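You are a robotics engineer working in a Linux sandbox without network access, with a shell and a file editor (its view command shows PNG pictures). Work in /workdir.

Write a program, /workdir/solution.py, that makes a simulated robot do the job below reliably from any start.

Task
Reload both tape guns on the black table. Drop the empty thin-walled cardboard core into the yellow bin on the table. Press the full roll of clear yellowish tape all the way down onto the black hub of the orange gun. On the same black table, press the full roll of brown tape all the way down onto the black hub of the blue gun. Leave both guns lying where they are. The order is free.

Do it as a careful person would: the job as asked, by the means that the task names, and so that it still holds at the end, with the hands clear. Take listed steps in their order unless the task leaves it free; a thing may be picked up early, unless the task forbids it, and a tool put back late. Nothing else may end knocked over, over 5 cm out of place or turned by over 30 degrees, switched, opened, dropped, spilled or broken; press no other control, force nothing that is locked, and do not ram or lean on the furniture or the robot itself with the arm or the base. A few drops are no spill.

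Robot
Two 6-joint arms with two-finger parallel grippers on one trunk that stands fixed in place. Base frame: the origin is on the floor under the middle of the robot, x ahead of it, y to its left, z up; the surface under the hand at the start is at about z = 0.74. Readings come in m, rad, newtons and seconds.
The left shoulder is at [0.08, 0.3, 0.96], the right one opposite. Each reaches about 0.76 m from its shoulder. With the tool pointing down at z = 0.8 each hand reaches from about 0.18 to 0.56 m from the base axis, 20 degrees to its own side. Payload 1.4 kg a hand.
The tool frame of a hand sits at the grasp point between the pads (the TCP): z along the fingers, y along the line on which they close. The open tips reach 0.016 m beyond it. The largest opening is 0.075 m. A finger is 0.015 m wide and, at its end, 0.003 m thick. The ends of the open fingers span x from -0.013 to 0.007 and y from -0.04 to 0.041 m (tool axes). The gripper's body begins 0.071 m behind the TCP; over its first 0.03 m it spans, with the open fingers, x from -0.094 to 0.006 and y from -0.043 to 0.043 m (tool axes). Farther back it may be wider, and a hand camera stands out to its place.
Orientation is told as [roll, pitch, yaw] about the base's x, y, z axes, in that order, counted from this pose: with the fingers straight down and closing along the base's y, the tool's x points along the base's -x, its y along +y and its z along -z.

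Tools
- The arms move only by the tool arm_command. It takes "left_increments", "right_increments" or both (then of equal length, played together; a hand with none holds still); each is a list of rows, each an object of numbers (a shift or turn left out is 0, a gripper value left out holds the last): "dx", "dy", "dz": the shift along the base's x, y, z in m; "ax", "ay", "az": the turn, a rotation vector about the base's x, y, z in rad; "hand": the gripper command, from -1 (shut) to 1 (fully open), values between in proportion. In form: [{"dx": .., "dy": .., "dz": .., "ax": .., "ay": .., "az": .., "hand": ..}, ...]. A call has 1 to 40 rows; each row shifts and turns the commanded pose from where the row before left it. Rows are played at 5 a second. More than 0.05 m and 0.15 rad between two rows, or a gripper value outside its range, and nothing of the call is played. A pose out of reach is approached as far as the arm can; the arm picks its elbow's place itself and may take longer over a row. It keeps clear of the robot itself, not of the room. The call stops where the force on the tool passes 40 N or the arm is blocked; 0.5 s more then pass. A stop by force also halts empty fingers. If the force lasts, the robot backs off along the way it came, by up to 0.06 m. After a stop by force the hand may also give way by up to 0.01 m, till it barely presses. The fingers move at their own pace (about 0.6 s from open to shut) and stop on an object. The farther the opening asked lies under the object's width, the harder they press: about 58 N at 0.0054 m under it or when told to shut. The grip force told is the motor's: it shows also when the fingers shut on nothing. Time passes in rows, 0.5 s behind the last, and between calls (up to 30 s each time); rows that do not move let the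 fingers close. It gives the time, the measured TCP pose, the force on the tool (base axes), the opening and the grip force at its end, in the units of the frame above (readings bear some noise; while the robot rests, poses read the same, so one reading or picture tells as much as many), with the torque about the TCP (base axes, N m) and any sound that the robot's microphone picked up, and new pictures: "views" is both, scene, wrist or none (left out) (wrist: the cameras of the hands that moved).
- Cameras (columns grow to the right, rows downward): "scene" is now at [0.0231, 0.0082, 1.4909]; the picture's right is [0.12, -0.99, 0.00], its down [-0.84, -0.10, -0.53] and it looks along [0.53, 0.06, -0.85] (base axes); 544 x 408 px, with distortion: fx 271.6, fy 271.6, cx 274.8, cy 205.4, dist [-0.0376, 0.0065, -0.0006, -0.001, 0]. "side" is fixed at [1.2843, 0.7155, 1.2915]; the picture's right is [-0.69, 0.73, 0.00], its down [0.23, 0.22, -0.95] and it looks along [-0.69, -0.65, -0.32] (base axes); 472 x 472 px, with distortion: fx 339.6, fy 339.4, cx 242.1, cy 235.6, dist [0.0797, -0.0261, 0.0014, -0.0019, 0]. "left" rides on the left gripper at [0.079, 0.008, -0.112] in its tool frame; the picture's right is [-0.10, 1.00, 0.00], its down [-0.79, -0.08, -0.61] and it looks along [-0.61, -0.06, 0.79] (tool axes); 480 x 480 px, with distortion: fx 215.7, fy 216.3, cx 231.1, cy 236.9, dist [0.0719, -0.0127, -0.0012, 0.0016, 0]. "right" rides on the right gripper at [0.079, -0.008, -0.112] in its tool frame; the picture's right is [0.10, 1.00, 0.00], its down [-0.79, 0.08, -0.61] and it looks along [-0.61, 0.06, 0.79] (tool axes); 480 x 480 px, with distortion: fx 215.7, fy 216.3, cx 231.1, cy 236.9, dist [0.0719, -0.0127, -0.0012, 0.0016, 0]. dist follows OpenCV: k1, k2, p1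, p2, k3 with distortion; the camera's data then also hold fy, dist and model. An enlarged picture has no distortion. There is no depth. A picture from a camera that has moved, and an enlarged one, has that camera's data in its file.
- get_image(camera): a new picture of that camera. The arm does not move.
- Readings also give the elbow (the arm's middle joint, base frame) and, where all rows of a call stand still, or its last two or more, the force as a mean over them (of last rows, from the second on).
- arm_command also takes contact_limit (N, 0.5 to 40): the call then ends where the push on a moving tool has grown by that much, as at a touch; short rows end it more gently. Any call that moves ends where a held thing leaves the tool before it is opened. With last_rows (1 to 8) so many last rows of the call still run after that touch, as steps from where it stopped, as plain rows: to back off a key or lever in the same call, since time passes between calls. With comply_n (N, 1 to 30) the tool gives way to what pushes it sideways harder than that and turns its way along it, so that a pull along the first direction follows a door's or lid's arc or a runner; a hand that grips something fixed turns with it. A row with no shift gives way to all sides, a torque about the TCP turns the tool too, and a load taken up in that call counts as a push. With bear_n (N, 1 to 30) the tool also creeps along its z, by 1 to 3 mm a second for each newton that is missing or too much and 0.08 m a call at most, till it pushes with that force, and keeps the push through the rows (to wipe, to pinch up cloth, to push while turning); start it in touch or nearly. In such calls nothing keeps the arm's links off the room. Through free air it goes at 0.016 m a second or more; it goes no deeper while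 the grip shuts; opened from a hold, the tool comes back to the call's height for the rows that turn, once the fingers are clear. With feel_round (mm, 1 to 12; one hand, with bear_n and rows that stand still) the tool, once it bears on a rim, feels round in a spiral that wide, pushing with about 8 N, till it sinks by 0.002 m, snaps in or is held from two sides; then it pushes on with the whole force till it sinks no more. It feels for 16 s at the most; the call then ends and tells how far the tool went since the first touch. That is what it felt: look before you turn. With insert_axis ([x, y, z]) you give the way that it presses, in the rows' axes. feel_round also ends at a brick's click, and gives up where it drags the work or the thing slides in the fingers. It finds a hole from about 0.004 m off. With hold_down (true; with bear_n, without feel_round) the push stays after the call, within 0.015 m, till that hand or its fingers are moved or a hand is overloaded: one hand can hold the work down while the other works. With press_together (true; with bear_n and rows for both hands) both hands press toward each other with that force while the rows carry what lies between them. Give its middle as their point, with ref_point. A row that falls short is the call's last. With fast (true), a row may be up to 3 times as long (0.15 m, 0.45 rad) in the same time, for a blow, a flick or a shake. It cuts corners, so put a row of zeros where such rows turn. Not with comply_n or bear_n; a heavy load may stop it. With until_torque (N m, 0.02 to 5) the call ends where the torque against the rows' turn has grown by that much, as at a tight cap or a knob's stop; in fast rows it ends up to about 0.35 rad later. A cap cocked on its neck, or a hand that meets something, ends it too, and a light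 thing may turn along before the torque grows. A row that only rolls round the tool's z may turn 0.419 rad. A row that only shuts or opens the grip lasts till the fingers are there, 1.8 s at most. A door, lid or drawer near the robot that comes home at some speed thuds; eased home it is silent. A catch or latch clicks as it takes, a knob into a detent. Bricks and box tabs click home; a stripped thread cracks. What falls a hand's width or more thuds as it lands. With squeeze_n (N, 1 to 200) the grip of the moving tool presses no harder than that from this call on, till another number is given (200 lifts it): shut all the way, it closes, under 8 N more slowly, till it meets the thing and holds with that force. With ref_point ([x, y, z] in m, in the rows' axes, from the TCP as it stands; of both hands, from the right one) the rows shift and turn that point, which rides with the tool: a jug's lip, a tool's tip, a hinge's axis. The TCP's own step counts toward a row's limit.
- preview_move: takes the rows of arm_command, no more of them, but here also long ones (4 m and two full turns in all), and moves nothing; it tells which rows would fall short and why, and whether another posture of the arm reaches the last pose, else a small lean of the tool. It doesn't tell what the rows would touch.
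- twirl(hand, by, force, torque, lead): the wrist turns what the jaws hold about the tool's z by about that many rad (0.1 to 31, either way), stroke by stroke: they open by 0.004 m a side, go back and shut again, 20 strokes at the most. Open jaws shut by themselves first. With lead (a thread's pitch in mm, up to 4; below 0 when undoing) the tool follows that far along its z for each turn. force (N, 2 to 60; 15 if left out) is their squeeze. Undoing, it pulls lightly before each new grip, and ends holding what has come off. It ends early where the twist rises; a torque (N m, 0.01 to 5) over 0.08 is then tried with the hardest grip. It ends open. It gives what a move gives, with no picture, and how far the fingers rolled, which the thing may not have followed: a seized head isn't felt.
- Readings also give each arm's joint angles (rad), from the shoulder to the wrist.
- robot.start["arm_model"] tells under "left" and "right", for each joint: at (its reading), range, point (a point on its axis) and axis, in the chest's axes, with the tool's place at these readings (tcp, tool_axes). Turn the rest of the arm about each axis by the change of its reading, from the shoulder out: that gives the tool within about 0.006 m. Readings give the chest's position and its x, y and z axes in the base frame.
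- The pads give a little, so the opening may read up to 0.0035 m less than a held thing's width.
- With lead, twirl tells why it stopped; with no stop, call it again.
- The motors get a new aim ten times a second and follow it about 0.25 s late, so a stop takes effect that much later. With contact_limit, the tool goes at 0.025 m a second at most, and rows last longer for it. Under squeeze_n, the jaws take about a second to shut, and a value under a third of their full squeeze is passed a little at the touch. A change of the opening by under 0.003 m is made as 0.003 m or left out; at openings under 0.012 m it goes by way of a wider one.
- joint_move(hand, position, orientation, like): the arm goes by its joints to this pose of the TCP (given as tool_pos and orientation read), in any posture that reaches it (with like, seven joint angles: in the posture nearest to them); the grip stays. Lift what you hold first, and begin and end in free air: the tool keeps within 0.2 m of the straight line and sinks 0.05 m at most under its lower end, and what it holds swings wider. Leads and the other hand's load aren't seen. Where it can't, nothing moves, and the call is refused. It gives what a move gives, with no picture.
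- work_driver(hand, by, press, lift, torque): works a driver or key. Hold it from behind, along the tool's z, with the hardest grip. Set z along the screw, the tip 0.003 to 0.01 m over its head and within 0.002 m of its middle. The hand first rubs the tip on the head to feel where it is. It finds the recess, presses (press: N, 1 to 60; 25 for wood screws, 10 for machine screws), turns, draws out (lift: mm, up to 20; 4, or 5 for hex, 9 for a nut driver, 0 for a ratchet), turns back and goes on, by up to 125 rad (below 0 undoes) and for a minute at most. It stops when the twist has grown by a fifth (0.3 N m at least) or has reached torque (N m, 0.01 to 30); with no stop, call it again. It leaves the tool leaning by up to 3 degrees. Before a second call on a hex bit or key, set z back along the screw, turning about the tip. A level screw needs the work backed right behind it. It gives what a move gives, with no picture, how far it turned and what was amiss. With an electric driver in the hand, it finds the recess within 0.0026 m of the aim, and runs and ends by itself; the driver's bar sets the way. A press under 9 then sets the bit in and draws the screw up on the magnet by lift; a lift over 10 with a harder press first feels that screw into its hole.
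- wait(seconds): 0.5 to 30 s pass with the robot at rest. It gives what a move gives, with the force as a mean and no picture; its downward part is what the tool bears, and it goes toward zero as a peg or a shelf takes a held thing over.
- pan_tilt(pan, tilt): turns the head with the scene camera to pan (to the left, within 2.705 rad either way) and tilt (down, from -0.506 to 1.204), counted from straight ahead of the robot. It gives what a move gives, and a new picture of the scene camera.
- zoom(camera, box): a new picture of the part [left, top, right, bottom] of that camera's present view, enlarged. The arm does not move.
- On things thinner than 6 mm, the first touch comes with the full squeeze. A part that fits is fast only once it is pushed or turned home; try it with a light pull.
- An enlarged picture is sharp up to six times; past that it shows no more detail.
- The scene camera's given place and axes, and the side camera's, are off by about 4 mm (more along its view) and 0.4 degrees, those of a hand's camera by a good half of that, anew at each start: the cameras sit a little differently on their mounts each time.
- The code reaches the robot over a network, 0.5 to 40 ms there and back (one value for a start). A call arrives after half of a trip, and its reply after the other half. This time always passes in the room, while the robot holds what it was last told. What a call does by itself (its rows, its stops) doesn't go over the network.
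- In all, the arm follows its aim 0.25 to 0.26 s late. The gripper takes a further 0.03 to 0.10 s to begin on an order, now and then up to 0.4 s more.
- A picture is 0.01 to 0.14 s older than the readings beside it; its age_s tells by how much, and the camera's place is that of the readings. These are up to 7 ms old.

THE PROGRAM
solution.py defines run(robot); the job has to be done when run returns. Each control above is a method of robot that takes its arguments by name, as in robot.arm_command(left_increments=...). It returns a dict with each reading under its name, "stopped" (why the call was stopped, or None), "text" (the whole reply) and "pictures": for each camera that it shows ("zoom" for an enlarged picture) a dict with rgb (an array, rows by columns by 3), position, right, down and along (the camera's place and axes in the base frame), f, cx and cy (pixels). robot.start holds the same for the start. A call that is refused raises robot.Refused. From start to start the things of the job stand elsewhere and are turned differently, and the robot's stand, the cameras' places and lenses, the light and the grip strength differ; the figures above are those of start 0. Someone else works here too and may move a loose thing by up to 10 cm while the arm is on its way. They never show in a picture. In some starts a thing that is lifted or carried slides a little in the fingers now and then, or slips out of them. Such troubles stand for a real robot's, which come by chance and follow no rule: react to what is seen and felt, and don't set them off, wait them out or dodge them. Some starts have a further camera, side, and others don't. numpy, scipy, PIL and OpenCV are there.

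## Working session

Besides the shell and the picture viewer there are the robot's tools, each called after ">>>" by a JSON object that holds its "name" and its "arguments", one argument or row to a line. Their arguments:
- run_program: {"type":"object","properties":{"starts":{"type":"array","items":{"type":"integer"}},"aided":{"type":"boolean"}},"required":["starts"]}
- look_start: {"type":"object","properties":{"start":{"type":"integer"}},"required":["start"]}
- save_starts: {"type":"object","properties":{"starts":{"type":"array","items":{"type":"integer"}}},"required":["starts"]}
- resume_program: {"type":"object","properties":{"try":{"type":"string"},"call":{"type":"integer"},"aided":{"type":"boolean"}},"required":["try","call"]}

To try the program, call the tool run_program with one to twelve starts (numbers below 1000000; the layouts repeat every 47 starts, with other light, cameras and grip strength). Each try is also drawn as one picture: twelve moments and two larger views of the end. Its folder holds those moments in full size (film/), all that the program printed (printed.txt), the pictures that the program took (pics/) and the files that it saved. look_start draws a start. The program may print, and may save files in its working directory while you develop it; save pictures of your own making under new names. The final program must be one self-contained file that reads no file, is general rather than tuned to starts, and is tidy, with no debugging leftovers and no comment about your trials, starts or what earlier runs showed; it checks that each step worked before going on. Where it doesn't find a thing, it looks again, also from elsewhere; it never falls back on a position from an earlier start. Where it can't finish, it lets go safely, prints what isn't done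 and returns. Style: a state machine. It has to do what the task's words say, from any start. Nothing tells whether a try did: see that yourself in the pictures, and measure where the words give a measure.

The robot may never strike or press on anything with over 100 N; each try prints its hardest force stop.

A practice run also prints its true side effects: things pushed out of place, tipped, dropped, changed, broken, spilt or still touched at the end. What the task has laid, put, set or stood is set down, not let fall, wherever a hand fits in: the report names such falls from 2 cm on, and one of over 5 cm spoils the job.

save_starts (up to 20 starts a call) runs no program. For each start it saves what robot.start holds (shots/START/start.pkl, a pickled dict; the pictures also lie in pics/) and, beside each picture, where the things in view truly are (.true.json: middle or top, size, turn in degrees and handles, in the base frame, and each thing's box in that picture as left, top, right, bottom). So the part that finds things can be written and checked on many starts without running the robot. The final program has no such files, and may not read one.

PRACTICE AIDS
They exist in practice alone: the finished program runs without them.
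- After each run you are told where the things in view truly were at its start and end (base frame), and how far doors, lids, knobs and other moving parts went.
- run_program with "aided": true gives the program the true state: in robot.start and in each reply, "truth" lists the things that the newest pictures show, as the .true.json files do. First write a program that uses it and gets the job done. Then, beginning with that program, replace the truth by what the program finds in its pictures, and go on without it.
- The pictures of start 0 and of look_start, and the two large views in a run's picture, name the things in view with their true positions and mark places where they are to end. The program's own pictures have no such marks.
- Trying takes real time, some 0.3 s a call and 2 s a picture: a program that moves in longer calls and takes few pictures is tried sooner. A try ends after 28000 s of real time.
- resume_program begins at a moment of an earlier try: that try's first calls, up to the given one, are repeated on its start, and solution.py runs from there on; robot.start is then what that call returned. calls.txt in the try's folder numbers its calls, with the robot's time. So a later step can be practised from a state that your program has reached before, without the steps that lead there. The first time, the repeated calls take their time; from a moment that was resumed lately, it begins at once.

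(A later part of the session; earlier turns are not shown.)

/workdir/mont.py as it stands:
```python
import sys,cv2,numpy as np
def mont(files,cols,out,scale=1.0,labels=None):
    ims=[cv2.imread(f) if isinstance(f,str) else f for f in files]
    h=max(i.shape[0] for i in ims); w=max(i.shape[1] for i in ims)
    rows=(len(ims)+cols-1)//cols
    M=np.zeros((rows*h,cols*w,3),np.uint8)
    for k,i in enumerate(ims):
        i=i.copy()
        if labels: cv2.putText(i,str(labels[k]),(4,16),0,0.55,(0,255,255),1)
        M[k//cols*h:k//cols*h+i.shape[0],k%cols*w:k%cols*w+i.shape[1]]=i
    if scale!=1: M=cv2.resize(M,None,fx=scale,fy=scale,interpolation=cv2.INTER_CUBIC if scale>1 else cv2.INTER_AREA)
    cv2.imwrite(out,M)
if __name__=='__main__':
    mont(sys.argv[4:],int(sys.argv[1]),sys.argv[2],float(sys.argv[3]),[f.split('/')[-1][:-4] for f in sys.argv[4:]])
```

>>> {"name": "run_program", "arguments": {
  "starts": [1001,2017,3033,4049,5065,6081,7097,8113,9129,10145,11161,12177],
  "aided": false
}}

```text
start 1001: the program ran to its end; ended at 223 s after 171 calls; force stops 0; side effects: none; picture: runs/020_start1001/film.png
truly, at the start (base frame, m): empty tape core middle [0.223, -0.12, 0.776], turned 60.0 degrees; parts bin middle [0.588, -0.674, 0.802], turned -68.0 degrees; clear tape roll middle [0.234, -0.517, 0.776], turned 79.0 degrees; brown tape stock roll middle [0.639, 0.024, 0.776], turned -10.0 degrees; blue tape gun hub top [0.693, -0.099, 0.747], turned -135.0 degrees; orange gun wiper middle [0.389, -0.313, 0.782], turned to 0.0 degrees (shut -20.0, open 50.0); orange gun brake knob middle [0.473, -0.23, 0.823], turned to 0.0 degrees (shut 0.0, open 180.0); orange gun roller middle [0.449, -0.344, 0.782], turned to -0.0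 degrees (shut 0.0, open 360.0); orange gun tape guide middle [0.481, -0.351, 0.786], turned to -0.2 degrees (shut 0.0, open 38.0); orange gun hub middle [0.472, -0.23, 0.777], turned to -0.0 degrees (shut 0.0, open 360.0); orange gun hub spring middle [0.507, -0.221, 0.778], slid to -0.0 (shut 0.0, open 0.004); orange tape gun middle [0.51, -0.32, 0.782], turned -135.0 degrees; blue gun wiper middle [0.608, -0.182, 0.782], turned to -0.0 degrees (shut -20.0, open 50.0); blue gun roller middle [0.669, -0.214, 0.782], turned to 1.9 degrees (shut 0.0, open 360.0); blue gun tape guide middle [0.701, -0.22, 0.786], turned to -0.2 degrees (shut 0.0, open 38.0); blue gun brake knob middle [0.693, -0.099, 0.823], turned to 0.0 degrees (shut 0.0, open 180.0)
truly, at the end (base frame, m): empty tape core middle [0.571, -0.688, 0.78], turned -53.0 degrees; parts bin middle [0.588, -0.674, 0.802], turned -69.0 degrees; clear tape roll middle [0.472, -0.233, 0.782], turned 115.0 degrees; brown tape stock roll middle [0.691, -0.1, 0.782], turned 12.0 degrees; blue tape gun hub top [0.691, -0.1, 0.746], turned -134.0 degrees; orange gun wiper middle [0.389, -0.318, 0.782], turned to -0.0 degrees (shut -20.0, open 50.0)
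truly, parts that move: orange gun wiper turns from -20 (shut) to 50 (open) degrees: 0 at the start, 0 to 0 on the way, -0 at the end; orange gun brake knob turns from 0 (shut) to 180 (open) degrees: 0 at the start, 0 to 0 on the way, 0 at the end; orange gun roller turns from 0 (shut) to 360 (open) degrees: -0 at the start, -0 to -0 on the way, -0 at the end; orange gun tape guide turns from 0 (shut) to 38 (open) degrees: -0.2 at the start, -0.2 to -0.2 on the way, -0.2 at the end; orange gun hub turns from 0 (shut) to 360 (open) degrees: -0 at the start, -6.5 to -0 on the way, -6.5 at the end; orange gun hub spring slides from 0 (shut) to 4 (open) mm: -0 at the start, -0 to 2.3 on the way, 1.6 at the end; blue gun wiper turns from -20 (shut) to 50 (open) degrees: -0 at the start, -0 to -0 on the way, -0 at the end; blue gun roller turns from 0 (shut) to 360 (open) degrees: 1.9 at the start, 1.8 to 1.9 on the way, 1.8 at the end

start 2017: the program ran to its end; ended at 204 s after 166 calls; force stops 0; side effects: none; picture: runs/020_start2017/film.png
truly, at the start (base frame, m): empty tape core middle [0.333, -0.112, 0.776], turned 161.0 degrees; parts bin middle [0.782, -0.205, 0.802], turned 16.0 degrees; clear tape roll middle [0.467, -0.425, 0.776], turned -85.0 degrees; orange tape gun hub top [0.447, -0.078, 0.746], turned -90.0 degrees; brown tape stock roll middle [0.49, 0.368, 0.776], turned -70.0 degrees; blue tape gun hub top [0.51, 0.17, 0.747], turned -90.0 degrees; eighth clear tape length middle [0.481, -0.369, 0.776], turned to 0.0 degrees (shut 0.0, open 140.0); orange gun wiper middle [0.446, -0.196, 0.782], turned to 0.0 degrees (shut -20.0, open 50.0); blue gun brake knob middle [0.51, 0.17, 0.823], turned to 0.0 degrees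 (shut 0.0, open 180.0); blue gun hub spring middle [0.528, 0.201, 0.778], slid to -0.0 (shut 0.0, open 0.004); orange gun roller middle [0.511, -0.176, 0.782], turned to -0.0 degrees (shut 0.0, open 360.0); blue gun hub middle [0.51, 0.17, 0.777], turned to -0.1 degrees (shut 0.0, open 360.0); orange gun tape guide middle [0.538, -0.158, 0.786], turned to -0.2 degrees (shut 0.0, open 38.0); orange gun brake knob middle [0.447, -0.078, 0.823], turned to 0.0 degrees (shut 0.0, open 180.0); orange gun hub middle [0.447, -0.079, 0.777], turned to -0.0 degrees (shut 0.0, open 360.0); orange gun hub spring middle [0.465, -0.047, 0.778], slid to -0.0 (shut 0.0, open 0.004)
truly, at the end (base frame, m): empty tape core middle [0.809, -0.204, 0.78], turned 142.0 degrees; parts bin middle [0.782, -0.205, 0.802], turned 16.0 degrees; clear tape roll middle [0.449, -0.074, 0.782], turned -82.0 degrees; orange tape gun hub top [0.448, -0.074, 0.746], turned -92.0 degrees; brown tape stock roll middle [0.51, 0.166, 0.782], turned -101.0 degrees; blue tape gun hub top [0.51, 0.166, 0.746], turned -88.0 degrees
truly, parts that move: eighth clear tape length turns from 0 (shut) to 140 (open) degrees: 0 at the start, 0 to 0 on the way, 0 at the end; orange gun wiper turns from -20 (shut) to 50 (open) degrees: 0 at the start, 0 to 0 on the way, -0 at the end; blue gun brake knob turns from 0 (shut) to 180 (open) degrees: 0 at the start, 0 to 0 on the way, 0 at the end; blue gun hub spring slides from 0 (shut) to 4 (open) mm: -0 at the start, -0 to 2.6 on the way, 1.2 at the end; orange gun roller turns from 0 (shut) to 360 (open) degrees: -0 at the start, -0 to -0 on the way, -0 at the end; blue gun hub turns from 0 (shut) to 360 (open) degrees: -0.1 at the start, -0.7 to 1.7 on the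 way, 1.7 at the end; orange gun tape guide turns from 0 (shut) to 38 (open) degrees: -0.2 at the start, -0.2 to -0.2 on the way, -0.2 at the end; orange gun brake knob turns from 0 (shut) to 180 (open) degrees: 0 at the start, 0 to 0 on the way, 0 at the end

start 3033: the program ran to its end; ended at 211 s after 170 calls; force stops 0; side effects: none; picture: runs/020_start3033/film.png
truly, at the start (base frame, m): empty tape core middle [0.314, -0.302, 0.776], turned 143.0 degrees; parts bin middle [0.765, -0.439, 0.802], turned -2.0 degrees; clear tape roll middle [0.48, -0.444, 0.776], turned -10.0 degrees; orange tape gun hub top [0.497, -0.128, 0.746], turned -90.0 degrees; brown tape stock roll middle [0.437, 0.282, 0.776], turned 142.0 degrees; orange gun wiper middle [0.496, -0.246, 0.782], turned to 0.0 degrees (shut -20.0, open 50.0); seventh clear tape length middle [0.443, -0.4, 0.776], turned to 0.0 degrees (shut 0.0, open 140.0); sixth clear tape length middle [0.462, -0.389, 0.776], turned to 0.0 degrees (shut 0.0, open 140.0); eighth clear tape length middle [0.43, -0.416, 0.776], turned to 0.0 degrees (shut 0.0, open 140.0); clear tape end middle [0.423, -0.437, 0.776], turned to 0.0 degrees (shut 0.0, open 140.0); orange gun roller middle [0.561, -0.226, 0.782], turned to -0.0 degrees (shut 0.0, open 360.0); orange gun brake knob middle [0.497, -0.128, 0.823], turned to 0.0 degrees (shut 0.0, open 180.0); orange gun hub middle [0.497, -0.129, 0.777], turned to -0.0 degrees (shut 0.0, open 360.0); orange gun tape guide middle [0.588, -0.208, 0.786], turned to -0.2 degrees (shut 0.0, open 38.0); blue gun brake knob middle [0.56, 0.12, 0.823], turned to 0.0 degrees (shut 0.0, open 180.0); blue gun hub spring middle [0.578, 0.151, 0.778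], slid to -0.0 (shut 0.0, open 0.004)
truly, at the end (base frame, m): empty tape core middle [0.753, -0.4, 0.787], turned 33.0 degrees; parts bin middle [0.765, -0.439, 0.802], turned -2.0 degrees; clear tape roll middle [0.498, -0.123, 0.782], turned 5.0 degrees; orange tape gun hub top [0.498, -0.124, 0.746], turned -92.0 degrees; brown tape stock roll middle [0.558, 0.115, 0.782], turned 132.0 degrees
truly, parts that move: orange gun wiper turns from -20 (shut) to 50 (open) degrees: 0 at the start, 0 to 0 on the way, -0 at the end; seventh clear tape length turns from 0 (shut) to 140 (open) degrees: 0 at the start, 0 to 0 on the way, 0 at the end; sixth clear tape length turns from 0 (shut) to 140 (open) degrees: 0 at the start, 0 to 0 on the way, 0 at the end; eighth clear tape length turns from 0 (shut) to 140 (open) degrees: 0 at the start, 0 to 0 on the way, 0 at the end; clear tape end turns from 0 (shut) to 140 (open) degrees: 0 at the start, 0 to 0 on the way, 0 at the end; orange gun roller turns from 0 (shut) to 360 (open) degrees: -0 at the start, -0 to -0 on the way, -0 at the end; orange gun brake knob turns from 0 (shut) to 180 (open) degrees: 0 at the start, 0 to 0 on the way, 0 at the end; orange gun hub turns from 0 (shut) to 360 (open) degrees: -0 at the start, -4.2 to 0.2 on the way, -4.2 at the end

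start 4049: the program ran to its end; ended at 210 s after 170 calls; force stops 0; side effects: none; picture: runs/020_start4049/film.png
truly, at the start (base frame, m): empty tape core middle [0.234, -0.182, 0.776], turned -155.0 degrees; parts bin middle [0.65, -0.41, 0.802], turned 38.0 degrees; clear tape roll middle [0.359, -0.452, 0.776], turned 50.0 degrees; orange tape gun hub top [0.447, -0.128, 0.746], turned -90.0 degrees; brown tape stock roll middle [0.511, 0.346, 0.776], turned 132.0 degrees; blue tape gun hub top [0.51, 0.12, 0.747], turned -90.0 degrees; orange gun wiper middle [0.446, -0.246, 0.782], turned to 0.0 degrees (shut -20.0, open 50.0); second clear tape length middle [0.367, -0.395, 0.776], turned to -0.0 degrees (shut 0.0, open 140.0); first clear tape length middle [0.388, -0.402, 0.776], turned to -0.0 degrees (shut 0.0, open 140.0); third clear tape length middle [0.346, -0.396, 0.776], turned to 0.0 degrees (shut 0.0, open 140.0); fourth clear tape length middle [0.326, -0.405, 0.776], turned to 0.0 degrees (shut 0.0, open 140.0); orange gun roller middle [0.511, -0.226, 0.782], turned to -0.0 degrees (shut 0.0, open 360.0); fifth clear tape length middle [0.311, -0.42, 0.776], turned to -0.0 degrees (shut 0.0, open 140.0); orange gun brake knob middle [0.447, -0.128, 0.823], turned to 0.0 degrees (shut 0.0, open 180.0); orange gun tape guide middle [0.538, -0.208, 0.786], turned to -0.2 degrees (shut 0.0, open 38.0); sixth clear tape length middle [0.303, -0.44, 0.776], turned to 0.0 degrees (shut 0.0, open 140.0)
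truly, at the end (base frame, m): empty tape core middle [0.643, -0.389, 0.78], turned 127.0 degrees; parts bin middle [0.65, -0.41, 0.802], turned 38.0 degrees; clear tape roll middle [0.449, -0.124, 0.782], turned 66.0 degrees; orange tape gun hub top [0.448, -0.125, 0.746], turned -92.0 degrees; brown tape stock roll middle [0.51, 0.117, 0.782], turned 101.0 degrees; blue tape gun hub top [0.509, 0.116, 0.746], turned -88.0 degrees
truly, parts that move: orange gun wiper turns from -20 (shut) to 50 (open) degrees: 0 at the start, 0 to 0 on the way, -0 at the end; second clear tape length turns from 0 (shut) to 140 (open) degrees: -0 at the start, -0 to -0 on the way, 0 at the end; first clear tape length turns from 0 (shut) to 140 (open) degrees: -0 at the start, -0 to -0 on the way, 0 at the end; third clear tape length turns from 0 (shut) to 140 (open) degrees: 0 at the start, 0 to 0 on the way, 0 at the end; fourth clear tape length turns from 0 (shut) to 140 (open) degrees: 0 at the start, 0 to 0 on the way, -0 at the end; orange gun roller turns from 0 (shut) to 360 (open) degrees: -0 at the start, -0 to -0 on the way, -0 at the end; fifth clear tape length turns from 0 (shut) to 140 (open) degrees: -0 at the start, -0 to -0 on the way, -0 at the end; orange gun brake knob turns from 0 (shut) to 180 (open) degrees: 0 at the start, 0 to 0 on the way, 0 at the end

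start 5065: the program ran to its end; ended at 240 s after 198 calls; force stops 0; side effects: none; picture: runs/020_start5065/film.png
truly, at the start (base frame, m): empty tape core middle [0.303, -0.161, 0.776], turned 23.0 degrees; parts bin middle [0.747, -0.427, 0.802], turned 74.0 degrees; clear tape roll middle [0.489, -0.433, 0.776], turned 52.0 degrees; orange tape gun hub top [0.497, -0.128, 0.746], turned -90.0 degrees; brown tape stock roll middle [0.333, 0.25, 0.776], turned -51.0 degrees; blue tape gun hub top [0.56, 0.12, 0.747], turned -90.0 degrees; fourth clear tape length middle [0.455, -0.387, 0.776], turned to 0.0 degrees (shut 0.0, open 140.0); orange gun wiper middle [0.496, -0.246, 0.782], turned to 0.0 degrees (shut -20.0, open 50.0); third clear tape length middle [0.474, -0.378, 0.776], turned to 0.0 degrees (shut 0.0, open 140.0); fifth clear tape length middle [0.44, -0.403, 0.776], turned to -0.0 degrees (shut 0.0, open 140.0); sixth clear tape length middle [0.432, -0.423, 0.776], turned to 0.0 degrees (shut 0.0, open 140.0); seventh clear tape length middle [0.433, -0.444, 0.776], turned to 0.0 degrees (shut 0.0, open 140.0); eighth clear tape length middle [0.441, -0.464, 0.776], turned to 0.0 degrees (shut 0.0, open 140.0); orange gun roller middle [0.561, -0.226, 0.782], turned to -0.0 degrees (shut 0.0, open 360.0); orange gun brake knob middle [0.497, -0.128, 0.823], turned to 0.0 degrees (shut 0.0, open 180.0); orange gun hub middle [0.497, -0.129, 0.777], turned to -0.0 degrees (shut 0.0, open 360.0)
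truly, at the end (base frame, m): empty tape core middle [0.762, -0.43, 0.78], turned -39.0 degrees; parts bin middle [0.747, -0.427, 0.802], turned 74.0 degrees; clear tape roll middle [0.498, -0.125, 0.782], turned 40.0 degrees; orange tape gun hub top [0.498, -0.126, 0.746], turned -91.0 degrees; brown tape stock roll middle [0.56, 0.116, 0.782], turned -56.0 degrees; blue tape gun hub top [0.56, 0.115, 0.746], turned -88.0 degrees
truly, parts that move: fourth clear tape length turns from 0 (shut) to 140 (open) degrees: 0 at the start, 0 to 0 on the way, 0 at the end; orange gun wiper turns from -20 (shut) to 50 (open) degrees: 0 at the start, 0 to 0 on the way, -0 at the end; third clear tape length turns from 0 (shut) to 140 (open) degrees: 0 at the start, 0 to 0 on the way, 0 at the end; fifth clear tape length turns from 0 (shut) to 140 (open) degrees: -0 at the start, -0 to -0 on the way, 0 at the end; sixth clear tape length turns from 0 (shut) to 140 (open) degrees: 0 at the start, 0 to 0 on the way, 0 at the end; seventh clear tape length turns from 0 (shut) to 140 (open) degrees: 0 at the start, 0 to 0 on the way, 0 at the end; eighth clear tape length turns from 0 (shut) to 140 (open) degrees: 0 at the start, 0 to 0 on the way, 0 at the end; orange gun roller turns from 0 (shut) to 360 (open) degrees: -0 at the start, -0 to -0 on the way, -0 at the end
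Setback in APPROACH: the core tube isn't where it was.

start 6081: the program ran to its end; ended at 236 s after 188 calls; force stops 0; side effects: none; picture: runs/020_start6081/film.png
truly, at the start (base frame, m): empty tape core middle [0.295, -0.296, 0.776], turned -129.0 degrees; parts bin middle [0.751, -0.482, 0.802], turned 165.0 degrees; clear tape roll middle [0.498, -0.492, 0.776], turned 5.0 degrees; orange tape gun hub top [0.497, -0.128, 0.746], turned -90.0 degrees; brown tape stock roll middle [0.355, 0.187, 0.776], turned 177.0 degrees; blue tape gun hub top [0.56, 0.12, 0.747], turned -90.0 degrees; orange gun wiper middle [0.496, -0.246, 0.782], turned to 0.0 degrees (shut -20.0, open 50.0); sixth clear tape length middle [0.466, -0.444, 0.776], turned to 0.0 degrees (shut 0.0, open 140.0); fifth clear tape length middle [0.486, -0.436, 0.776], turned to -0.0 degrees (shut 0.0, open 140.0); seventh clear tape length middle [0.451, -0.459, 0.776], turned to 0.0 degrees (shut 0.0, open 140.0); fourth clear tape length middle [0.507, -0.435, 0.776], turned to 0.0 degrees (shut 0.0, open 140.0); orange gun roller middle [0.561, -0.226, 0.782], turned to -0.0 degrees (shut 0.0, open 360.0); orange gun brake knob middle [0.497, -0.128, 0.823], turned to 0.0 degrees (shut 0.0, open 180.0); eighth clear tape length middle [0.442, -0.479, 0.776], turned to 0.0 degrees (shut 0.0, open 140.0); third clear tape length middle [0.527, -0.443, 0.776], turned to 0.0 degrees (shut 0.0, open 140.0); orange gun hub middle [0.497, -0.129, 0.777], turned to -0.0 degrees (shut 0.0, open 360.0)
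truly, at the end (base frame, m): empty tape core middle [0.76, -0.551, 0.78], turned 179.0 degrees; parts bin middle [0.751, -0.482, 0.802], turned 165.0 degrees; clear tape roll middle [0.497, -0.124, 0.782], turned 24.0 degrees; orange tape gun hub top [0.497, -0.125, 0.746], turned -91.0 degrees; brown tape stock roll middle [0.56, 0.119, 0.782], turned -145.0 degrees; blue tape gun hub top [0.559, 0.119, 0.746], turned -89.0 degrees
truly, parts that move: orange gun wiper turns from -20 (shut) to 50 (open) degrees: 0 at the start, 0 to 0 on the way, -0 at the end; sixth clear tape length turns from 0 (shut) to 140 (open) degrees: 0 at the start, 0 to 0 on the way, 0 at the end; fifth clear tape length turns from 0 (shut) to 140 (open) degrees: -0 at the start, -0 to -0 on the way, 0 at the end; seventh clear tape length turns from 0 (shut) to 140 (open) degrees: 0 at the start, 0 to 0 on the way, 0 at the end; fourth clear tape length turns from 0 (shut) to 140 (open) degrees: 0 at the start, 0 to 0 on the way, 0 at the end; orange gun roller turns from 0 (shut) to 360 (open) degrees: -0 at the start, -0 to -0 on the way, -0 at the end; orange gun brake knob turns from 0 (shut) to 180 (open) degrees: 0 at the start, 0 to 0 on the way, 0 at the end; eighth clear tape length turns from 0 (shut) to 140 (open) degrees: 0 at the start, 0 to 0 on the way, -0 at the end
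Setback in APPROACH: the brown tube isn't where it was.

start 7097: the program ran to its end; ended at 203 s after 171 calls; force stops 0; side effects: none; picture: runs/020_start7097/film.png
truly, at the start (base frame, m): empty tape core middle [0.326, -0.071, 0.776], turned 119.0 degrees; parts bin middle [0.828, -0.247, 0.802], turned 33.0 degrees; clear tape roll middle [0.357, -0.237, 0.776], turned -28.0 degrees; orange tape gun hub top [0.447, 0.022, 0.746], turned -90.0 degrees; brown tape stock roll middle [0.294, 0.394, 0.776], turned 152.0 degrees; blue tape gun hub top [0.51, 0.27, 0.747], turned -90.0 degrees; blue gun brake knob middle [0.51, 0.27, 0.823], turned to 0.0 degrees (shut 0.0, open 180.0); blue gun hub middle [0.51, 0.27, 0.777], turned to -0.1 degrees (shut 0.0, open 360.0); blue gun hub spring middle [0.528, 0.301, 0.778], slid to -0.0 (shut 0.0, open 0.004); blue gun wiper middle [0.509, 0.152, 0.782], turned to -0.0 degrees (shut -20.0, open 50.0); orange gun wiper middle [0.446, -0.096, 0.782], turned to 0.0 degrees (shut -20.0, open 50.0); blue gun roller middle [0.574, 0.172, 0.782], turned to 1.9 degrees (shut 0.0, open 360.0); blue gun tape guide middle [0.601, 0.19, 0.786], turned to -0.2 degrees (shut 0.0, open 38.0); blue tape gun middle [0.6, 0.232, 0.782], turned -90.0 degrees; orange gun roller middle [0.511, -0.076, 0.782], turned to -0.0 degrees (shut 0.0, open 360.0); orange gun hub spring middle [0.465, 0.053, 0.778], slid to -0.0 (shut 0.0, open 0.004)
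truly, at the end (base frame, m): empty tape core middle [0.859, -0.246, 0.78], turned 119.0 degrees; parts bin middle [0.828, -0.247, 0.802], turned 33.0 degrees; clear tape roll middle [0.442, 0.022, 0.782], turned 16.0 degrees; orange tape gun hub top [0.441, 0.022, 0.746], turned -90.0 degrees; brown tape stock roll middle [0.51, 0.269, 0.782], turned 78.0 degrees; blue tape gun hub top [0.51, 0.268, 0.746], turned -89.0 degrees
truly, parts that move: blue gun brake knob turns from 0 (shut) to 180 (open) degrees: 0 at the start, 0 to 0 on the way, 0 at the end; blue gun hub turns from 0 (shut) to 360 (open) degrees: -0.1 at the start, -0.1 to 3.5 on the way, 2.7 at the end; blue gun hub spring slides from 0 (shut) to 4 (open) mm: -0 at the start, -0 to 1.7 on the way, 1.2 at the end; blue gun wiper turns from -20 (shut) to 50 (open) degrees: -0 at the start, -0 to -0 on the way, 0 at the end; orange gun wiper turns from -20 (shut) to 50 (open) degrees: 0 at the start, 0 to 0 on the way, -0 at the end; blue gun roller turns from 0 (shut) to 360 (open) degrees: 1.9 at the start, 1.8 to 1.9 on the way, 1.8 at the end; blue gun tape guide turns from 0 (shut) to 38 (open) degrees: -0.2 at the start, -0.2 to -0.2 on the way, -0.2 at the end; orange gun roller turns from 0 (shut) to 360 (open) degrees: -0 at the start, -0 to -0 on the way, -0 at the end

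start 8113: the program ran to its end; ended at 202 s after 164 calls; force stops 0; side effects: none; picture: runs/020_start8113/film.png
truly, at the start (base frame, m): empty tape core middle [0.311, -0.15, 0.776], turned 158.0 degrees; parts bin middle [0.818, -0.218, 0.802], turned 157.0 degrees; clear tape roll middle [0.457, -0.442, 0.776], turned 147.0 degrees; orange tape gun hub top [0.447, -0.078, 0.746], turned -90.0 degrees; brown tape stock roll middle [0.354, 0.321, 0.776], turned 60.0 degrees; blue tape gun hub top [0.51, 0.17, 0.747], turned -90.0 degrees; orange gun wiper middle [0.446, -0.196, 0.782], turned to 0.0 degrees (shut -20.0, open 50.0); first clear tape length middle [0.404, -0.42, 0.776], turned to -0.0 degrees (shut 0.0, open 140.0); second clear tape length middle [0.4, -0.441, 0.776], turned to -0.0 degrees (shut 0.0, open 140.0); blue gun brake knob middle [0.51, 0.17, 0.823], turned to 0.0 degrees (shut 0.0, open 180.0); third clear tape length middle [0.403, -0.462, 0.776], turned to 0.0 degrees (shut 0.0, open 140.0); blue gun hub spring middle [0.528, 0.201, 0.778], slid to -0.0 (shut 0.0, open 0.004); orange gun roller middle [0.511, -0.176, 0.782], turned to -0.0 degrees (shut 0.0, open 360.0); blue gun hub middle [0.51, 0.17, 0.777], turned to -0.1 degrees (shut 0.0, open 360.0); orange gun tape guide middle [0.538, -0.158, 0.786], turned to -0.2 degrees (shut 0.0, open 38.0); orange gun brake knob middle [0.447, -0.078, 0.823], turned to 0.0 degrees (shut 0.0, open 180.0)
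truly, at the end (base frame, m): empty tape core middle [0.832, -0.252, 0.78], turned 137.0 degrees; parts bin middle [0.818, -0.218, 0.802], turned 157.0 degrees; clear tape roll middle [0.447, -0.079, 0.782], turned 164.0 degrees; orange tape gun hub top [0.446, -0.079, 0.746], turned -89.0 degrees; brown tape stock roll middle [0.51, 0.169, 0.782], turned 38.0 degrees; blue tape gun hub top [0.509, 0.168, 0.746], turned -89.0 degrees
truly, parts that move: orange gun wiper turns from -20 (shut) to 50 (open) degrees: 0 at the start, 0 to 0 on the way, 0 at the end; first clear tape length turns from 0 (shut) to 140 (open) degrees: -0 at the start, -0.1 to -0 on the way, -0 at the end; second clear tape length turns from 0 (shut) to 140 (open) degrees: -0 at the start, -0.1 to -0 on the way, -0 at the end; blue gun brake knob turns from 0 (shut) to 180 (open) degrees: 0 at the start, 0 to 0 on the way, 0 at the end; third clear tape length turns from 0 (shut) to 140 (open) degrees: 0 at the start, -0.1 to 0 on the way, -0 at the end; blue gun hub spring slides from 0 (shut) to 4 (open) mm: -0 at the start, -0 to 2.5 on the way, 2.1 at the end; orange gun roller turns from 0 (shut) to 360 (open) degrees: -0 at the start, -0 to -0 on the way, -0 at the end; blue gun hub turns from 0 (shut) to 360 (open) degrees: -0.1 at the start, -0.1 to 2 on the way, 2 at the end

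start 9129: the program ran to its end; ended at 354 s after 262 calls; force stops 0; side effects: none; picture: runs/020_start9129/film.png
truly, at the start (base frame, m): empty tape core middle [0.34, -0.213, 0.776], turned -38.0 degrees; parts bin middle [0.558, -0.705, 0.802], turned -87.0 degrees; clear tape roll middle [0.243, -0.364, 0.776], turned 5.0 degrees; orange tape gun hub top [0.473, -0.23, 0.746], turned -135.0 degrees; brown tape stock roll middle [0.672, 0.178, 0.776], turned 43.0 degrees; blue tape gun hub top [0.693, -0.099, 0.747], turned -135.0 degrees; orange gun wiper middle [0.389, -0.313, 0.782], turned to 0.0 degrees (shut -20.0, open 50.0); orange gun brake knob middle [0.473, -0.23, 0.823], turned to 0.0 degrees (shut 0.0, open 180.0); orange gun roller middle [0.449, -0.344, 0.782], turned to -0.0 degrees (shut 0.0, open 360.0); orange gun tape guide middle [0.481, -0.351, 0.786], turned to -0.2 degrees (shut 0.0, open 38.0); orange gun hub middle [0.472, -0.23, 0.777], turned to -0.0 degrees (shut 0.0, open 360.0); first clear tape length middle [0.298, -0.349, 0.776], turned to -0.0 degrees (shut 0.0, open 140.0); second clear tape length middle [0.288, -0.329, 0.776], turned to -0.0 degrees (shut 0.0, open 140.0); orange gun hub spring middle [0.507, -0.221, 0.778], slid to -0.0 (shut 0.0, open 0.004); orange tape gun middle [0.51, -0.32, 0.782], turned -135.0 degrees; blue gun wiper middle [0.608, -0.182, 0.782], turned to -0.0 degrees (shut -20.0, open 50.0)
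truly, at the end (base frame, m): empty tape core middle [0.548, -0.716, 0.78], turned -149.0 degrees; parts bin middle [0.558, -0.705, 0.802], turned -87.0 degrees; clear tape roll middle [0.472, -0.232, 0.782], turned 42.0 degrees; orange tape gun hub top [0.472, -0.232, 0.746], turned -134.0 degrees; brown tape stock roll middle [0.691, -0.096, 0.782], turned 35.0 degrees; blue tape gun hub top [0.69, -0.096, 0.746], turned -135.0 degrees; orange gun wiper middle [0.388, -0.316, 0.782], turned to 0.0 degrees (shut -20.0, open 50.0)
truly, parts that move: orange gun wiper turns from -20 (shut) to 50 (open) degrees: 0 at the start, 0 to 0 on the way, 0 at the end; orange gun brake knob turns from 0 (shut) to 180 (open) degrees: 0 at the start, 0 to 0 on the way, 0 at the end; orange gun roller turns from 0 (shut) to 360 (open) degrees: -0 at the start, -0 to -0 on the way, -0 at the end; orange gun tape guide turns from 0 (shut) to 38 (open) degrees: -0.2 at the start, -0.2 to -0.2 on the way, -0.2 at the end; orange gun hub turns from 0 (shut) to 360 (open) degrees: -0 at the start, -3.1 to -0 on the way, -3.1 at the end; first clear tape length turns from 0 (shut) to 140 (open) degrees: -0 at the start, -0.1 to -0 on the way, -0 at the end; second clear tape length turns from 0 (shut) to 140 (open) degrees: -0 at the start, -0 to -0 on the way, 0 at the end; orange gun hub spring slides from 0 (shut) to 4 (open) mm: -0 at the start, -0 to 2.3 on the way, 1.7 at the end
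Setback in GRASP: the right arm stopped: stopped in row 4 (right hand): the held thing left the tool; the commanded pose is now the measured one.
Setback in ALIGN: the right arm stopped: stopped in row 5 (right hand): the held thing left the tool; the commanded pose is now the measured one.

start 10145: the program ran to its end; ended at 288 s after 228 calls; force stops 0; side effects: none; picture: runs/020_start10145/film.png
truly, at the start (base frame, m): empty tape core middle [0.285, -0.147, 0.776], turned 88.0 degrees; parts bin middle [0.793, -0.323, 0.802], turned -9.0 degrees; clear tape roll middle [0.52, -0.407, 0.776], turned -84.0 degrees; orange tape gun hub top [0.447, -0.078, 0.746], turned -90.0 degrees; brown tape stock roll middle [0.408, 0.37, 0.776], turned -85.0 degrees; blue tape gun hub top [0.51, 0.17, 0.747], turned -90.0 degrees; orange gun wiper middle [0.446, -0.196, 0.782], turned to 0.0 degrees (shut -20.0, open 50.0); clear tape end middle [0.511, -0.35, 0.776], turned to 0.0 degrees (shut 0.0, open 140.0); blue gun brake knob middle [0.51, 0.17, 0.823], turned to 0.0 degrees (shut 0.0, open 180.0); blue gun hub spring middle [0.528, 0.201, 0.778], slid to -0.0 (shut 0.0, open 0.004); orange gun roller middle [0.511, -0.176, 0.782], turned to -0.0 degrees (shut 0.0, open 360.0); blue gun hub middle [0.51, 0.17, 0.777], turned to -0.1 degrees (shut 0.0, open 360.0); orange gun tape guide middle [0.538, -0.158, 0.786], turned to -0.2 degrees (shut 0.0, open 38.0); orange gun brake knob middle [0.447, -0.078, 0.823], turned to 0.0 degrees (shut 0.0, open 180.0); orange gun hub middle [0.447, -0.079, 0.777], turned to -0.0 degrees (shut 0.0, open 360.0); orange gun hub spring middle [0.465, -0.047, 0.778], slid to -0.0 (shut 0.0,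 open 0.004)
truly, at the end (base frame, m): empty tape core middle [0.813, -0.348, 0.78], turned 34.0 degrees; parts bin middle [0.793, -0.323, 0.802], turned -9.0 degrees; clear tape roll middle [0.448, -0.073, 0.782], turned -64.0 degrees; orange tape gun hub top [0.447, -0.074, 0.746], turned -92.0 degrees; brown tape stock roll middle [0.511, 0.166, 0.782], turned -116.0 degrees; blue tape gun hub top [0.511, 0.166, 0.746], turned -88.0 degrees
truly, parts that move: orange gun wiper turns from -20 (shut) to 50 (open) degrees: 0 at the start, 0 to 0 on the way, 0 at the end; clear tape end turns from 0 (shut) to 140 (open) degrees: 0 at the start, 0 to 0 on the way, 0 at the end; blue gun brake knob turns from 0 (shut) to 180 (open) degrees: 0 at the start, 0 to 0 on the way, 0 at the end; blue gun hub spring slides from 0 (shut) to 4 (open) mm: -0 at the start, -0 to 2.1 on the way, 1.6 at the end; orange gun roller turns from 0 (shut) to 360 (open) degrees: -0 at the start, -0 to -0 on the way, -0 at the end; blue gun hub turns from 0 (shut) to 360 (open) degrees: -0.1 at the start, -0.1 to 1.9 on the way, 1.9 at the end; orange gun tape guide turns from 0 (shut) to 38 (open) degrees: -0.2 at the start, -0.2 to -0.2 on the way, -0.2 at the end; orange gun brake knob turns from 0 (shut) to 180 (open) degrees: 0 at the start, 0 to 0 on the way, 0 at the end
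Setback in ALIGN: the left arm stopped: stopped in row 5 (left hand): the held thing left the tool; the commanded pose is now the measured one.
Setback in GRASP: the brown tube hangs on the very fingertips.

start 11161: the program ran to its end; ended at 211 s after 166 calls; force stops 0; side effects: none; picture: runs/020_start11161/film.png
truly, at the start (base frame, m): empty tape core middle [0.256, -0.107, 0.776], turned -80.0 degrees; parts bin middle [0.823, -0.287, 0.802], turned 149.0 degrees; clear tape roll middle [0.422, -0.415, 0.776], turned -148.0 degrees; orange tape gun hub top [0.447, -0.078, 0.746], turned -90.0 degrees; brown tape stock roll middle [0.309, 0.453, 0.776], turned -159.0 degrees; blue tape gun hub top [0.51, 0.17, 0.747], turned -90.0 degrees; orange gun wiper middle [0.446, -0.196, 0.782], turned to 0.0 degrees (shut -20.0, open 50.0); blue gun brake knob middle [0.51, 0.17, 0.823], turned to 0.0 degrees (shut 0.0, open 180.0); first clear tape length middle [0.38, -0.454, 0.776], turned to -0.0 degrees (shut 0.0, open 140.0); blue gun hub spring middle [0.528, 0.201, 0.778], slid to -0.0 (shut 0.0, open 0.004); orange gun roller middle [0.511, -0.176, 0.782], turned to -0.0 degrees (shut 0.0, open 360.0); second clear tape length middle [0.397, -0.467, 0.776], turned to -0.0 degrees (shut 0.0, open 140.0); blue gun hub middle [0.51, 0.17, 0.777], turned to -0.1 degrees (shut 0.0, open 360.0); third clear tape length middle [0.418, -0.472, 0.776], turned to 0.0 degrees (shut 0.0, open 140.0); fourth clear tape length middle [0.439, -0.47, 0.776], turned to 0.0 degrees (shut 0.0, open 140.0); orange gun tape guide middle [0.538, -0.158, 0.786], turned to -0.2 degrees (shut 0.0, open 38.0)
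truly, at the end (base frame, m): empty tape core middle [0.838, -0.313, 0.78], turned -117.0 degrees; parts bin middle [0.823, -0.287, 0.802], turned 149.0 degrees; clear tape roll middle [0.448, -0.074, 0.782], turned -143.0 degrees; orange tape gun hub top [0.447, -0.075, 0.746], turned -92.0 degrees; brown tape stock roll middle [0.511, 0.165, 0.782], turned 139.0 degrees; blue tape gun hub top [0.51, 0.164, 0.746], turned -88.0 degrees
truly, parts that move: orange gun wiper turns from -20 (shut) to 50 (open) degrees: 0 at the start, 0 to 0 on the way, -0 at the end; blue gun brake knob turns from 0 (shut) to 180 (open) degrees: 0 at the start, 0 to 0 on the way, 0 at the end; first clear tape length turns from 0 (shut) to 140 (open) degrees: -0 at the start, -0.1 to -0 on the way, -0 at the end; blue gun hub spring slides from 0 (shut) to 4 (open) mm: -0 at the start, -0 to 1.3 on the way, 1.2 at the end; orange gun roller turns from 0 (shut) to 360 (open) degrees: -0 at the start, -0 to -0 on the way, -0 at the end; second clear tape length turns from 0 (shut) to 140 (open) degrees: -0 at the start, -0 to -0 on the way, 0 at the end; blue gun hub turns from 0 (shut) to 360 (open) degrees: -0.1 at the start, -1.4 to 2.1 on the way, 2.1 at the end; third clear tape length turns from 0 (shut) to 140 (open) degrees: 0 at the start, 0 to 0 on the way, 0 at the end

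start 12177: the program ran to its end; ended at 241 s after 204 calls; force stops 0; side effects: none; picture: runs/020_start12177/film.png
truly, at the start (base frame, m): empty tape core middle [0.315, -0.359, 0.776], turned -73.0 degrees; parts bin middle [0.795, -0.394, 0.802], turned 170.0 degrees; clear tape roll middle [0.621, -0.437, 0.776], turned -99.0 degrees; orange tape gun hub top [0.497, -0.128, 0.746], turned -90.0 degrees; brown tape stock roll middle [0.398, 0.29, 0.776], turned -11.0 degrees; blue tape gun hub top [0.56, 0.12, 0.747], turned -90.0 degrees; orange gun wiper middle [0.496, -0.246, 0.782], turned to 0.0 degrees (shut -20.0, open 50.0); orange gun roller middle [0.561, -0.226, 0.782], turned to -0.0 degrees (shut 0.0, open 360.0); orange gun brake knob middle [0.497, -0.128, 0.823], turned to 0.0 degrees (shut 0.0, open 180.0); orange gun hub middle [0.497, -0.129, 0.777], turned to -0.0 degrees (shut 0.0, open 360.0); orange gun tape guide middle [0.588, -0.208, 0.786], turned to -0.2 degrees (shut 0.0, open 38.0); blue gun brake knob middle [0.56, 0.12, 0.823], turned to 0.0 degrees (shut 0.0, open 180.0); orange gun hub spring middle [0.515, -0.097, 0.778], slid to -0.0 (shut 0.0, open 0.004); blue gun hub middle [0.56, 0.12, 0.777], turned to -0.1 degrees (shut 0.0, open 360.0); orange tape gun middle [0.587, -0.166, 0.782], turned -90.0 degrees; first clear tape length middle [0.623, -0.494, 0.776], turned to -0.0 degrees (shut 0.0, open 140.0)
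truly, at the end (base frame, m): empty tape core middle [0.818, -0.414, 0.78], turned -78.0 degrees; parts bin middle [0.795, -0.394, 0.802], turned 170.0 degrees; clear tape roll middle [0.501, -0.125, 0.782], turned -83.0 degrees; orange tape gun hub top [0.501, -0.126, 0.746], turned -92.0 degrees; brown tape stock roll middle [0.56, 0.114, 0.782], turned -28.0 degrees; blue tape gun hub top [0.56, 0.113, 0.746], turned -87.0 degrees
truly, parts that move: orange gun wiper turns from -20 (shut) to 50 (open) degrees: 0 at the start, 0 to 0 on the way, -0 at the end; orange gun roller turns from 0 (shut) to 360 (open) degrees: -0 at the start, -0 to -0 on the way, -0 at the end; orange gun brake knob turns from 0 (shut) to 180 (open) degrees: 0 at the start, 0 to 0 on the way, 0 at the end; orange gun hub turns from 0 (shut) to 360 (open) degrees: -0 at the start, -6.7 to 1.1 on the way, -6.5 at the end; orange gun tape guide turns from 0 (shut) to 38 (open) degrees: -0.2 at the start, -0.2 to -0.2 on the way, -0.2 at the end; blue gun brake knob turns from 0 (shut) to 180 (open) degrees: 0 at the start, 0 to 0 on the way, 0 at the end; orange gun hub spring slides from 0 (shut) to 4 (open) mm: -0 at the start, -0 to -0 on the way, -0 at the end; blue gun hub turns from 0 (shut) to 360 (open) degrees: -0.1 at the start, -0.6 to 0.8 on the way, -0.6 at the end
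Setback in APPROACH: the core tube isn't where it was.
```

View /workdir/runs/020_start6081/film.png

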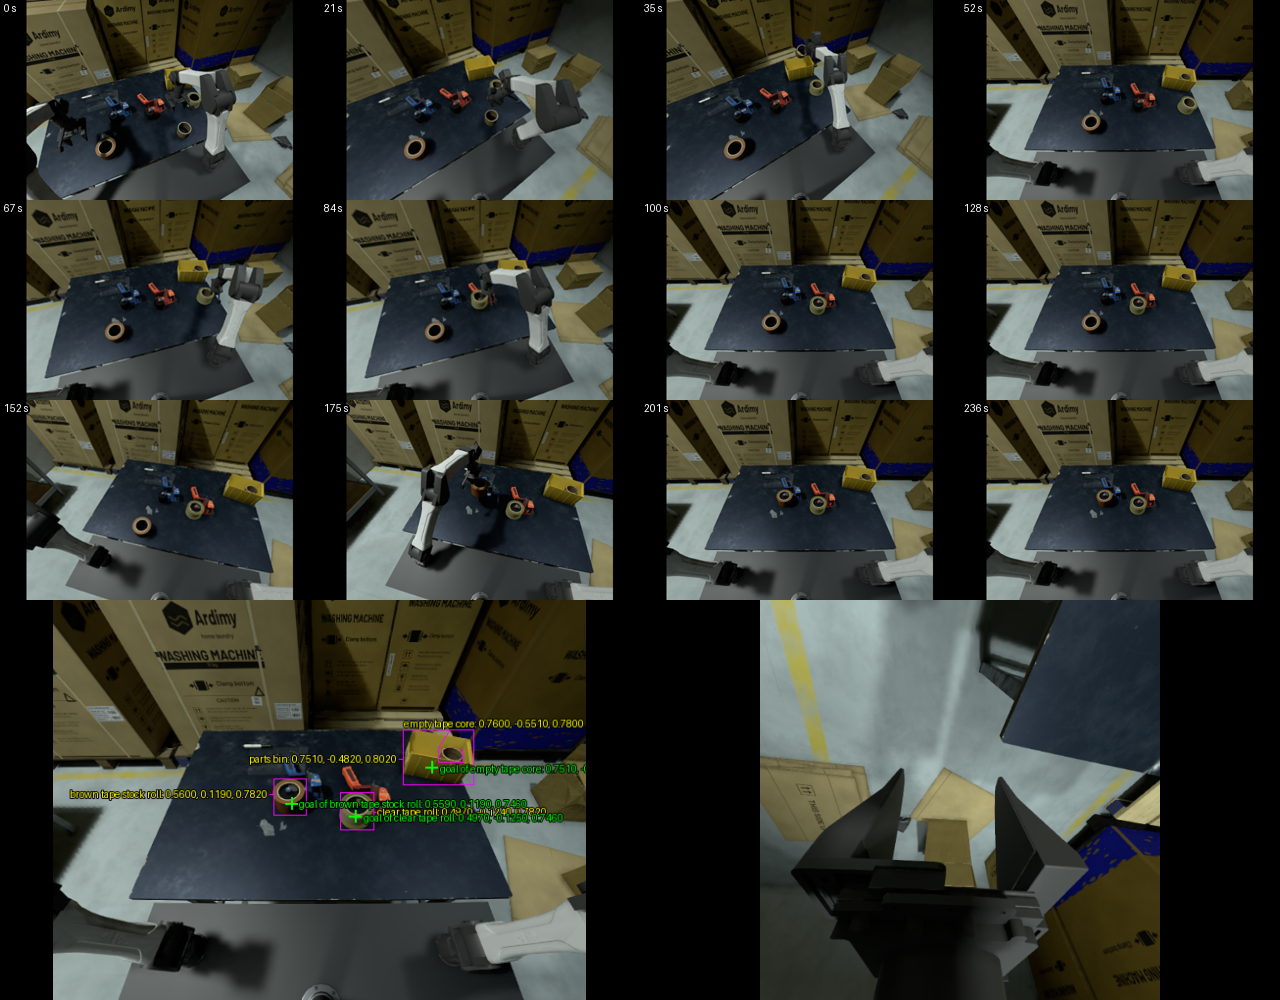

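View /workdir/runs/020_start12177/film.png

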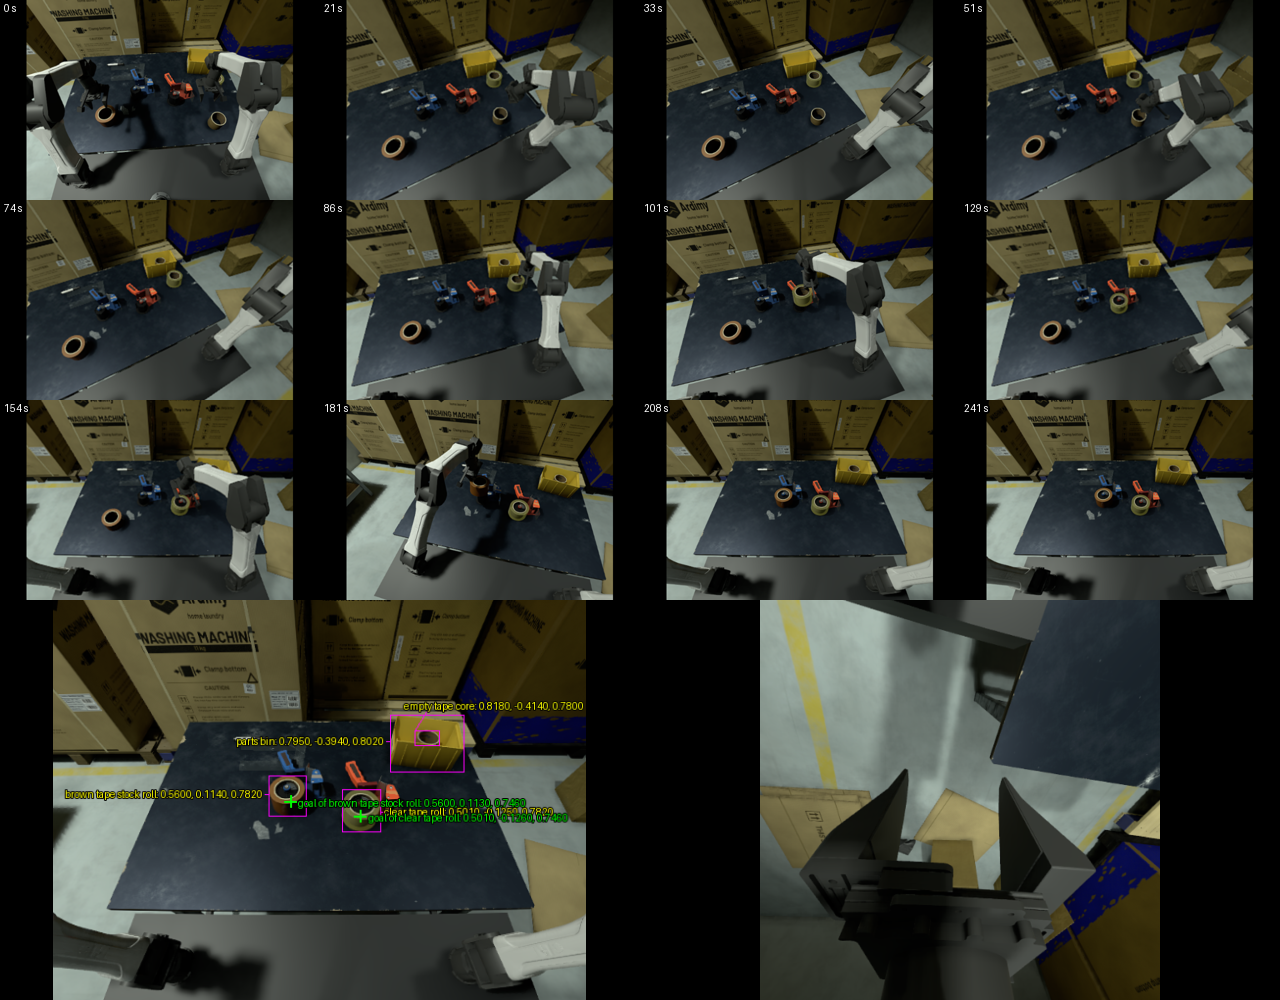

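View /workdir/runs/020_start9129/film.png

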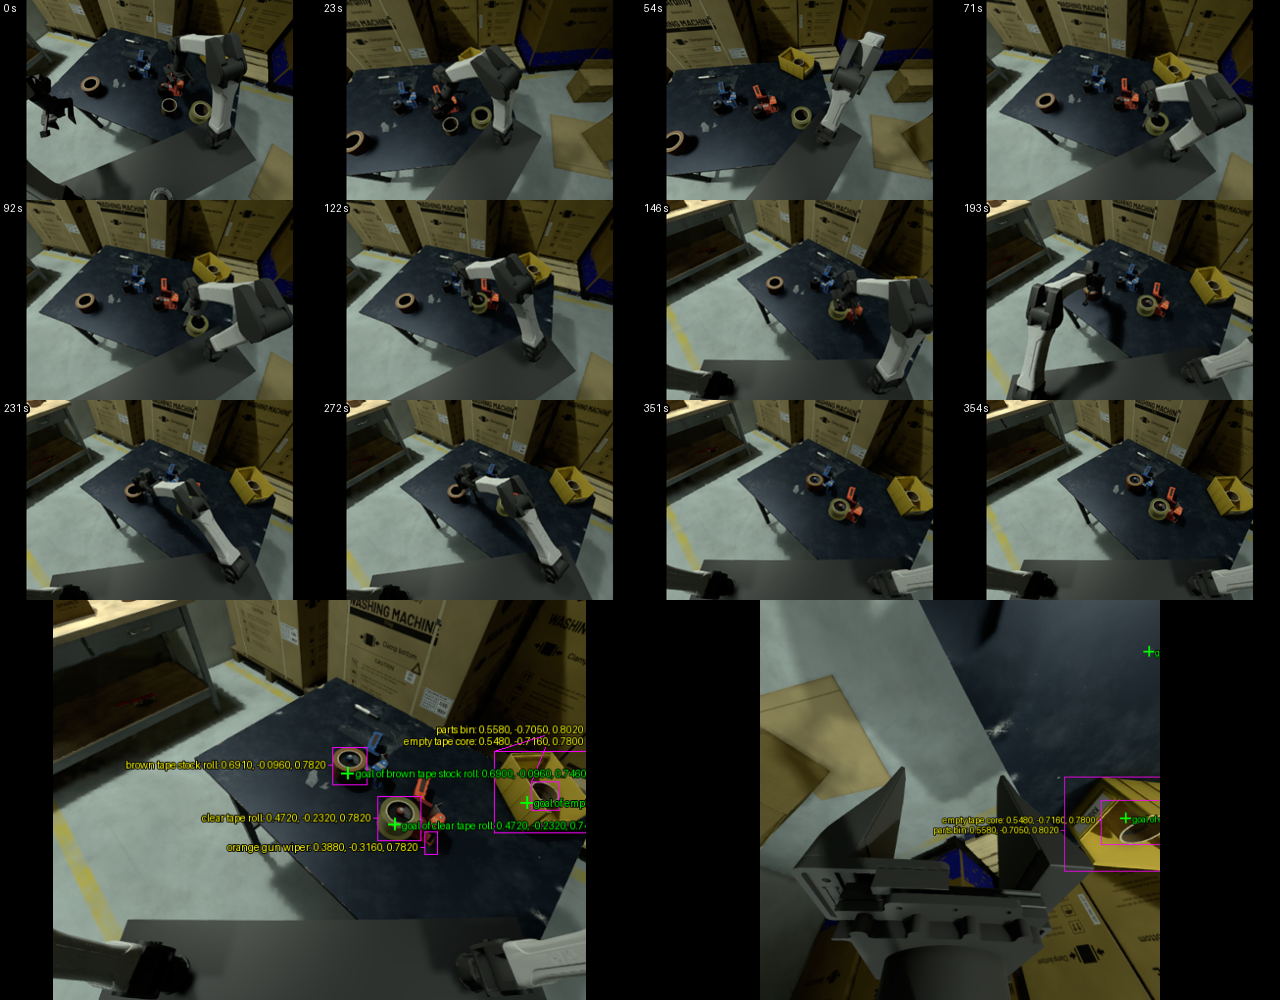

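```bash
cd /workdir && ls runs/020_start12177 && ls runs/020_start12177/pics | tail -12 && tail -25 runs/020_start12177/calls.txt | cut -c1-160
```

```text
calls.txt
film
film.png
pics
printed.txt
solution.py
223_scene.json
223_scene.png
224_zoom.json
224_zoom.png
225_zoom.json
225_zoom.png
226_zoom.json
226_zoom.png
227_zoom.json
227_zoom.png
228_zoom.json
228_zoom.png
180 209.6 s zoom
181 215.8 s arm_command
182 215.8 s get_image
183 217.4 s arm_command
184 218.4 s arm_command
185 218.4 s get_image
186 219.6 s arm_command
187 220.6 s arm_command
188 221.7 s arm_command
189 222.8 s arm_command
190 223.9 s arm_command
191 225.0 s arm_command
192 226.2 s arm_command
193 227.3 s arm_command
194 228.6 s arm_command
195 229.5 s arm_command
196 230.6 s arm_command
197 232.0 s arm_command
198 237.9 s arm_command
199 238.9 s pan_tilt
200 240.4 s zoom
201 240.5 s zoom
202 240.6 s zoom
203 240.7 s zoom
204 240.9 s zoom
```

```bash
cd /workdir && python3 mont.py 3 v/last12177.png 0.8 runs/020_start12177/pics/22[4-8]_zoom.png && echo ok
```

```text
ok
```

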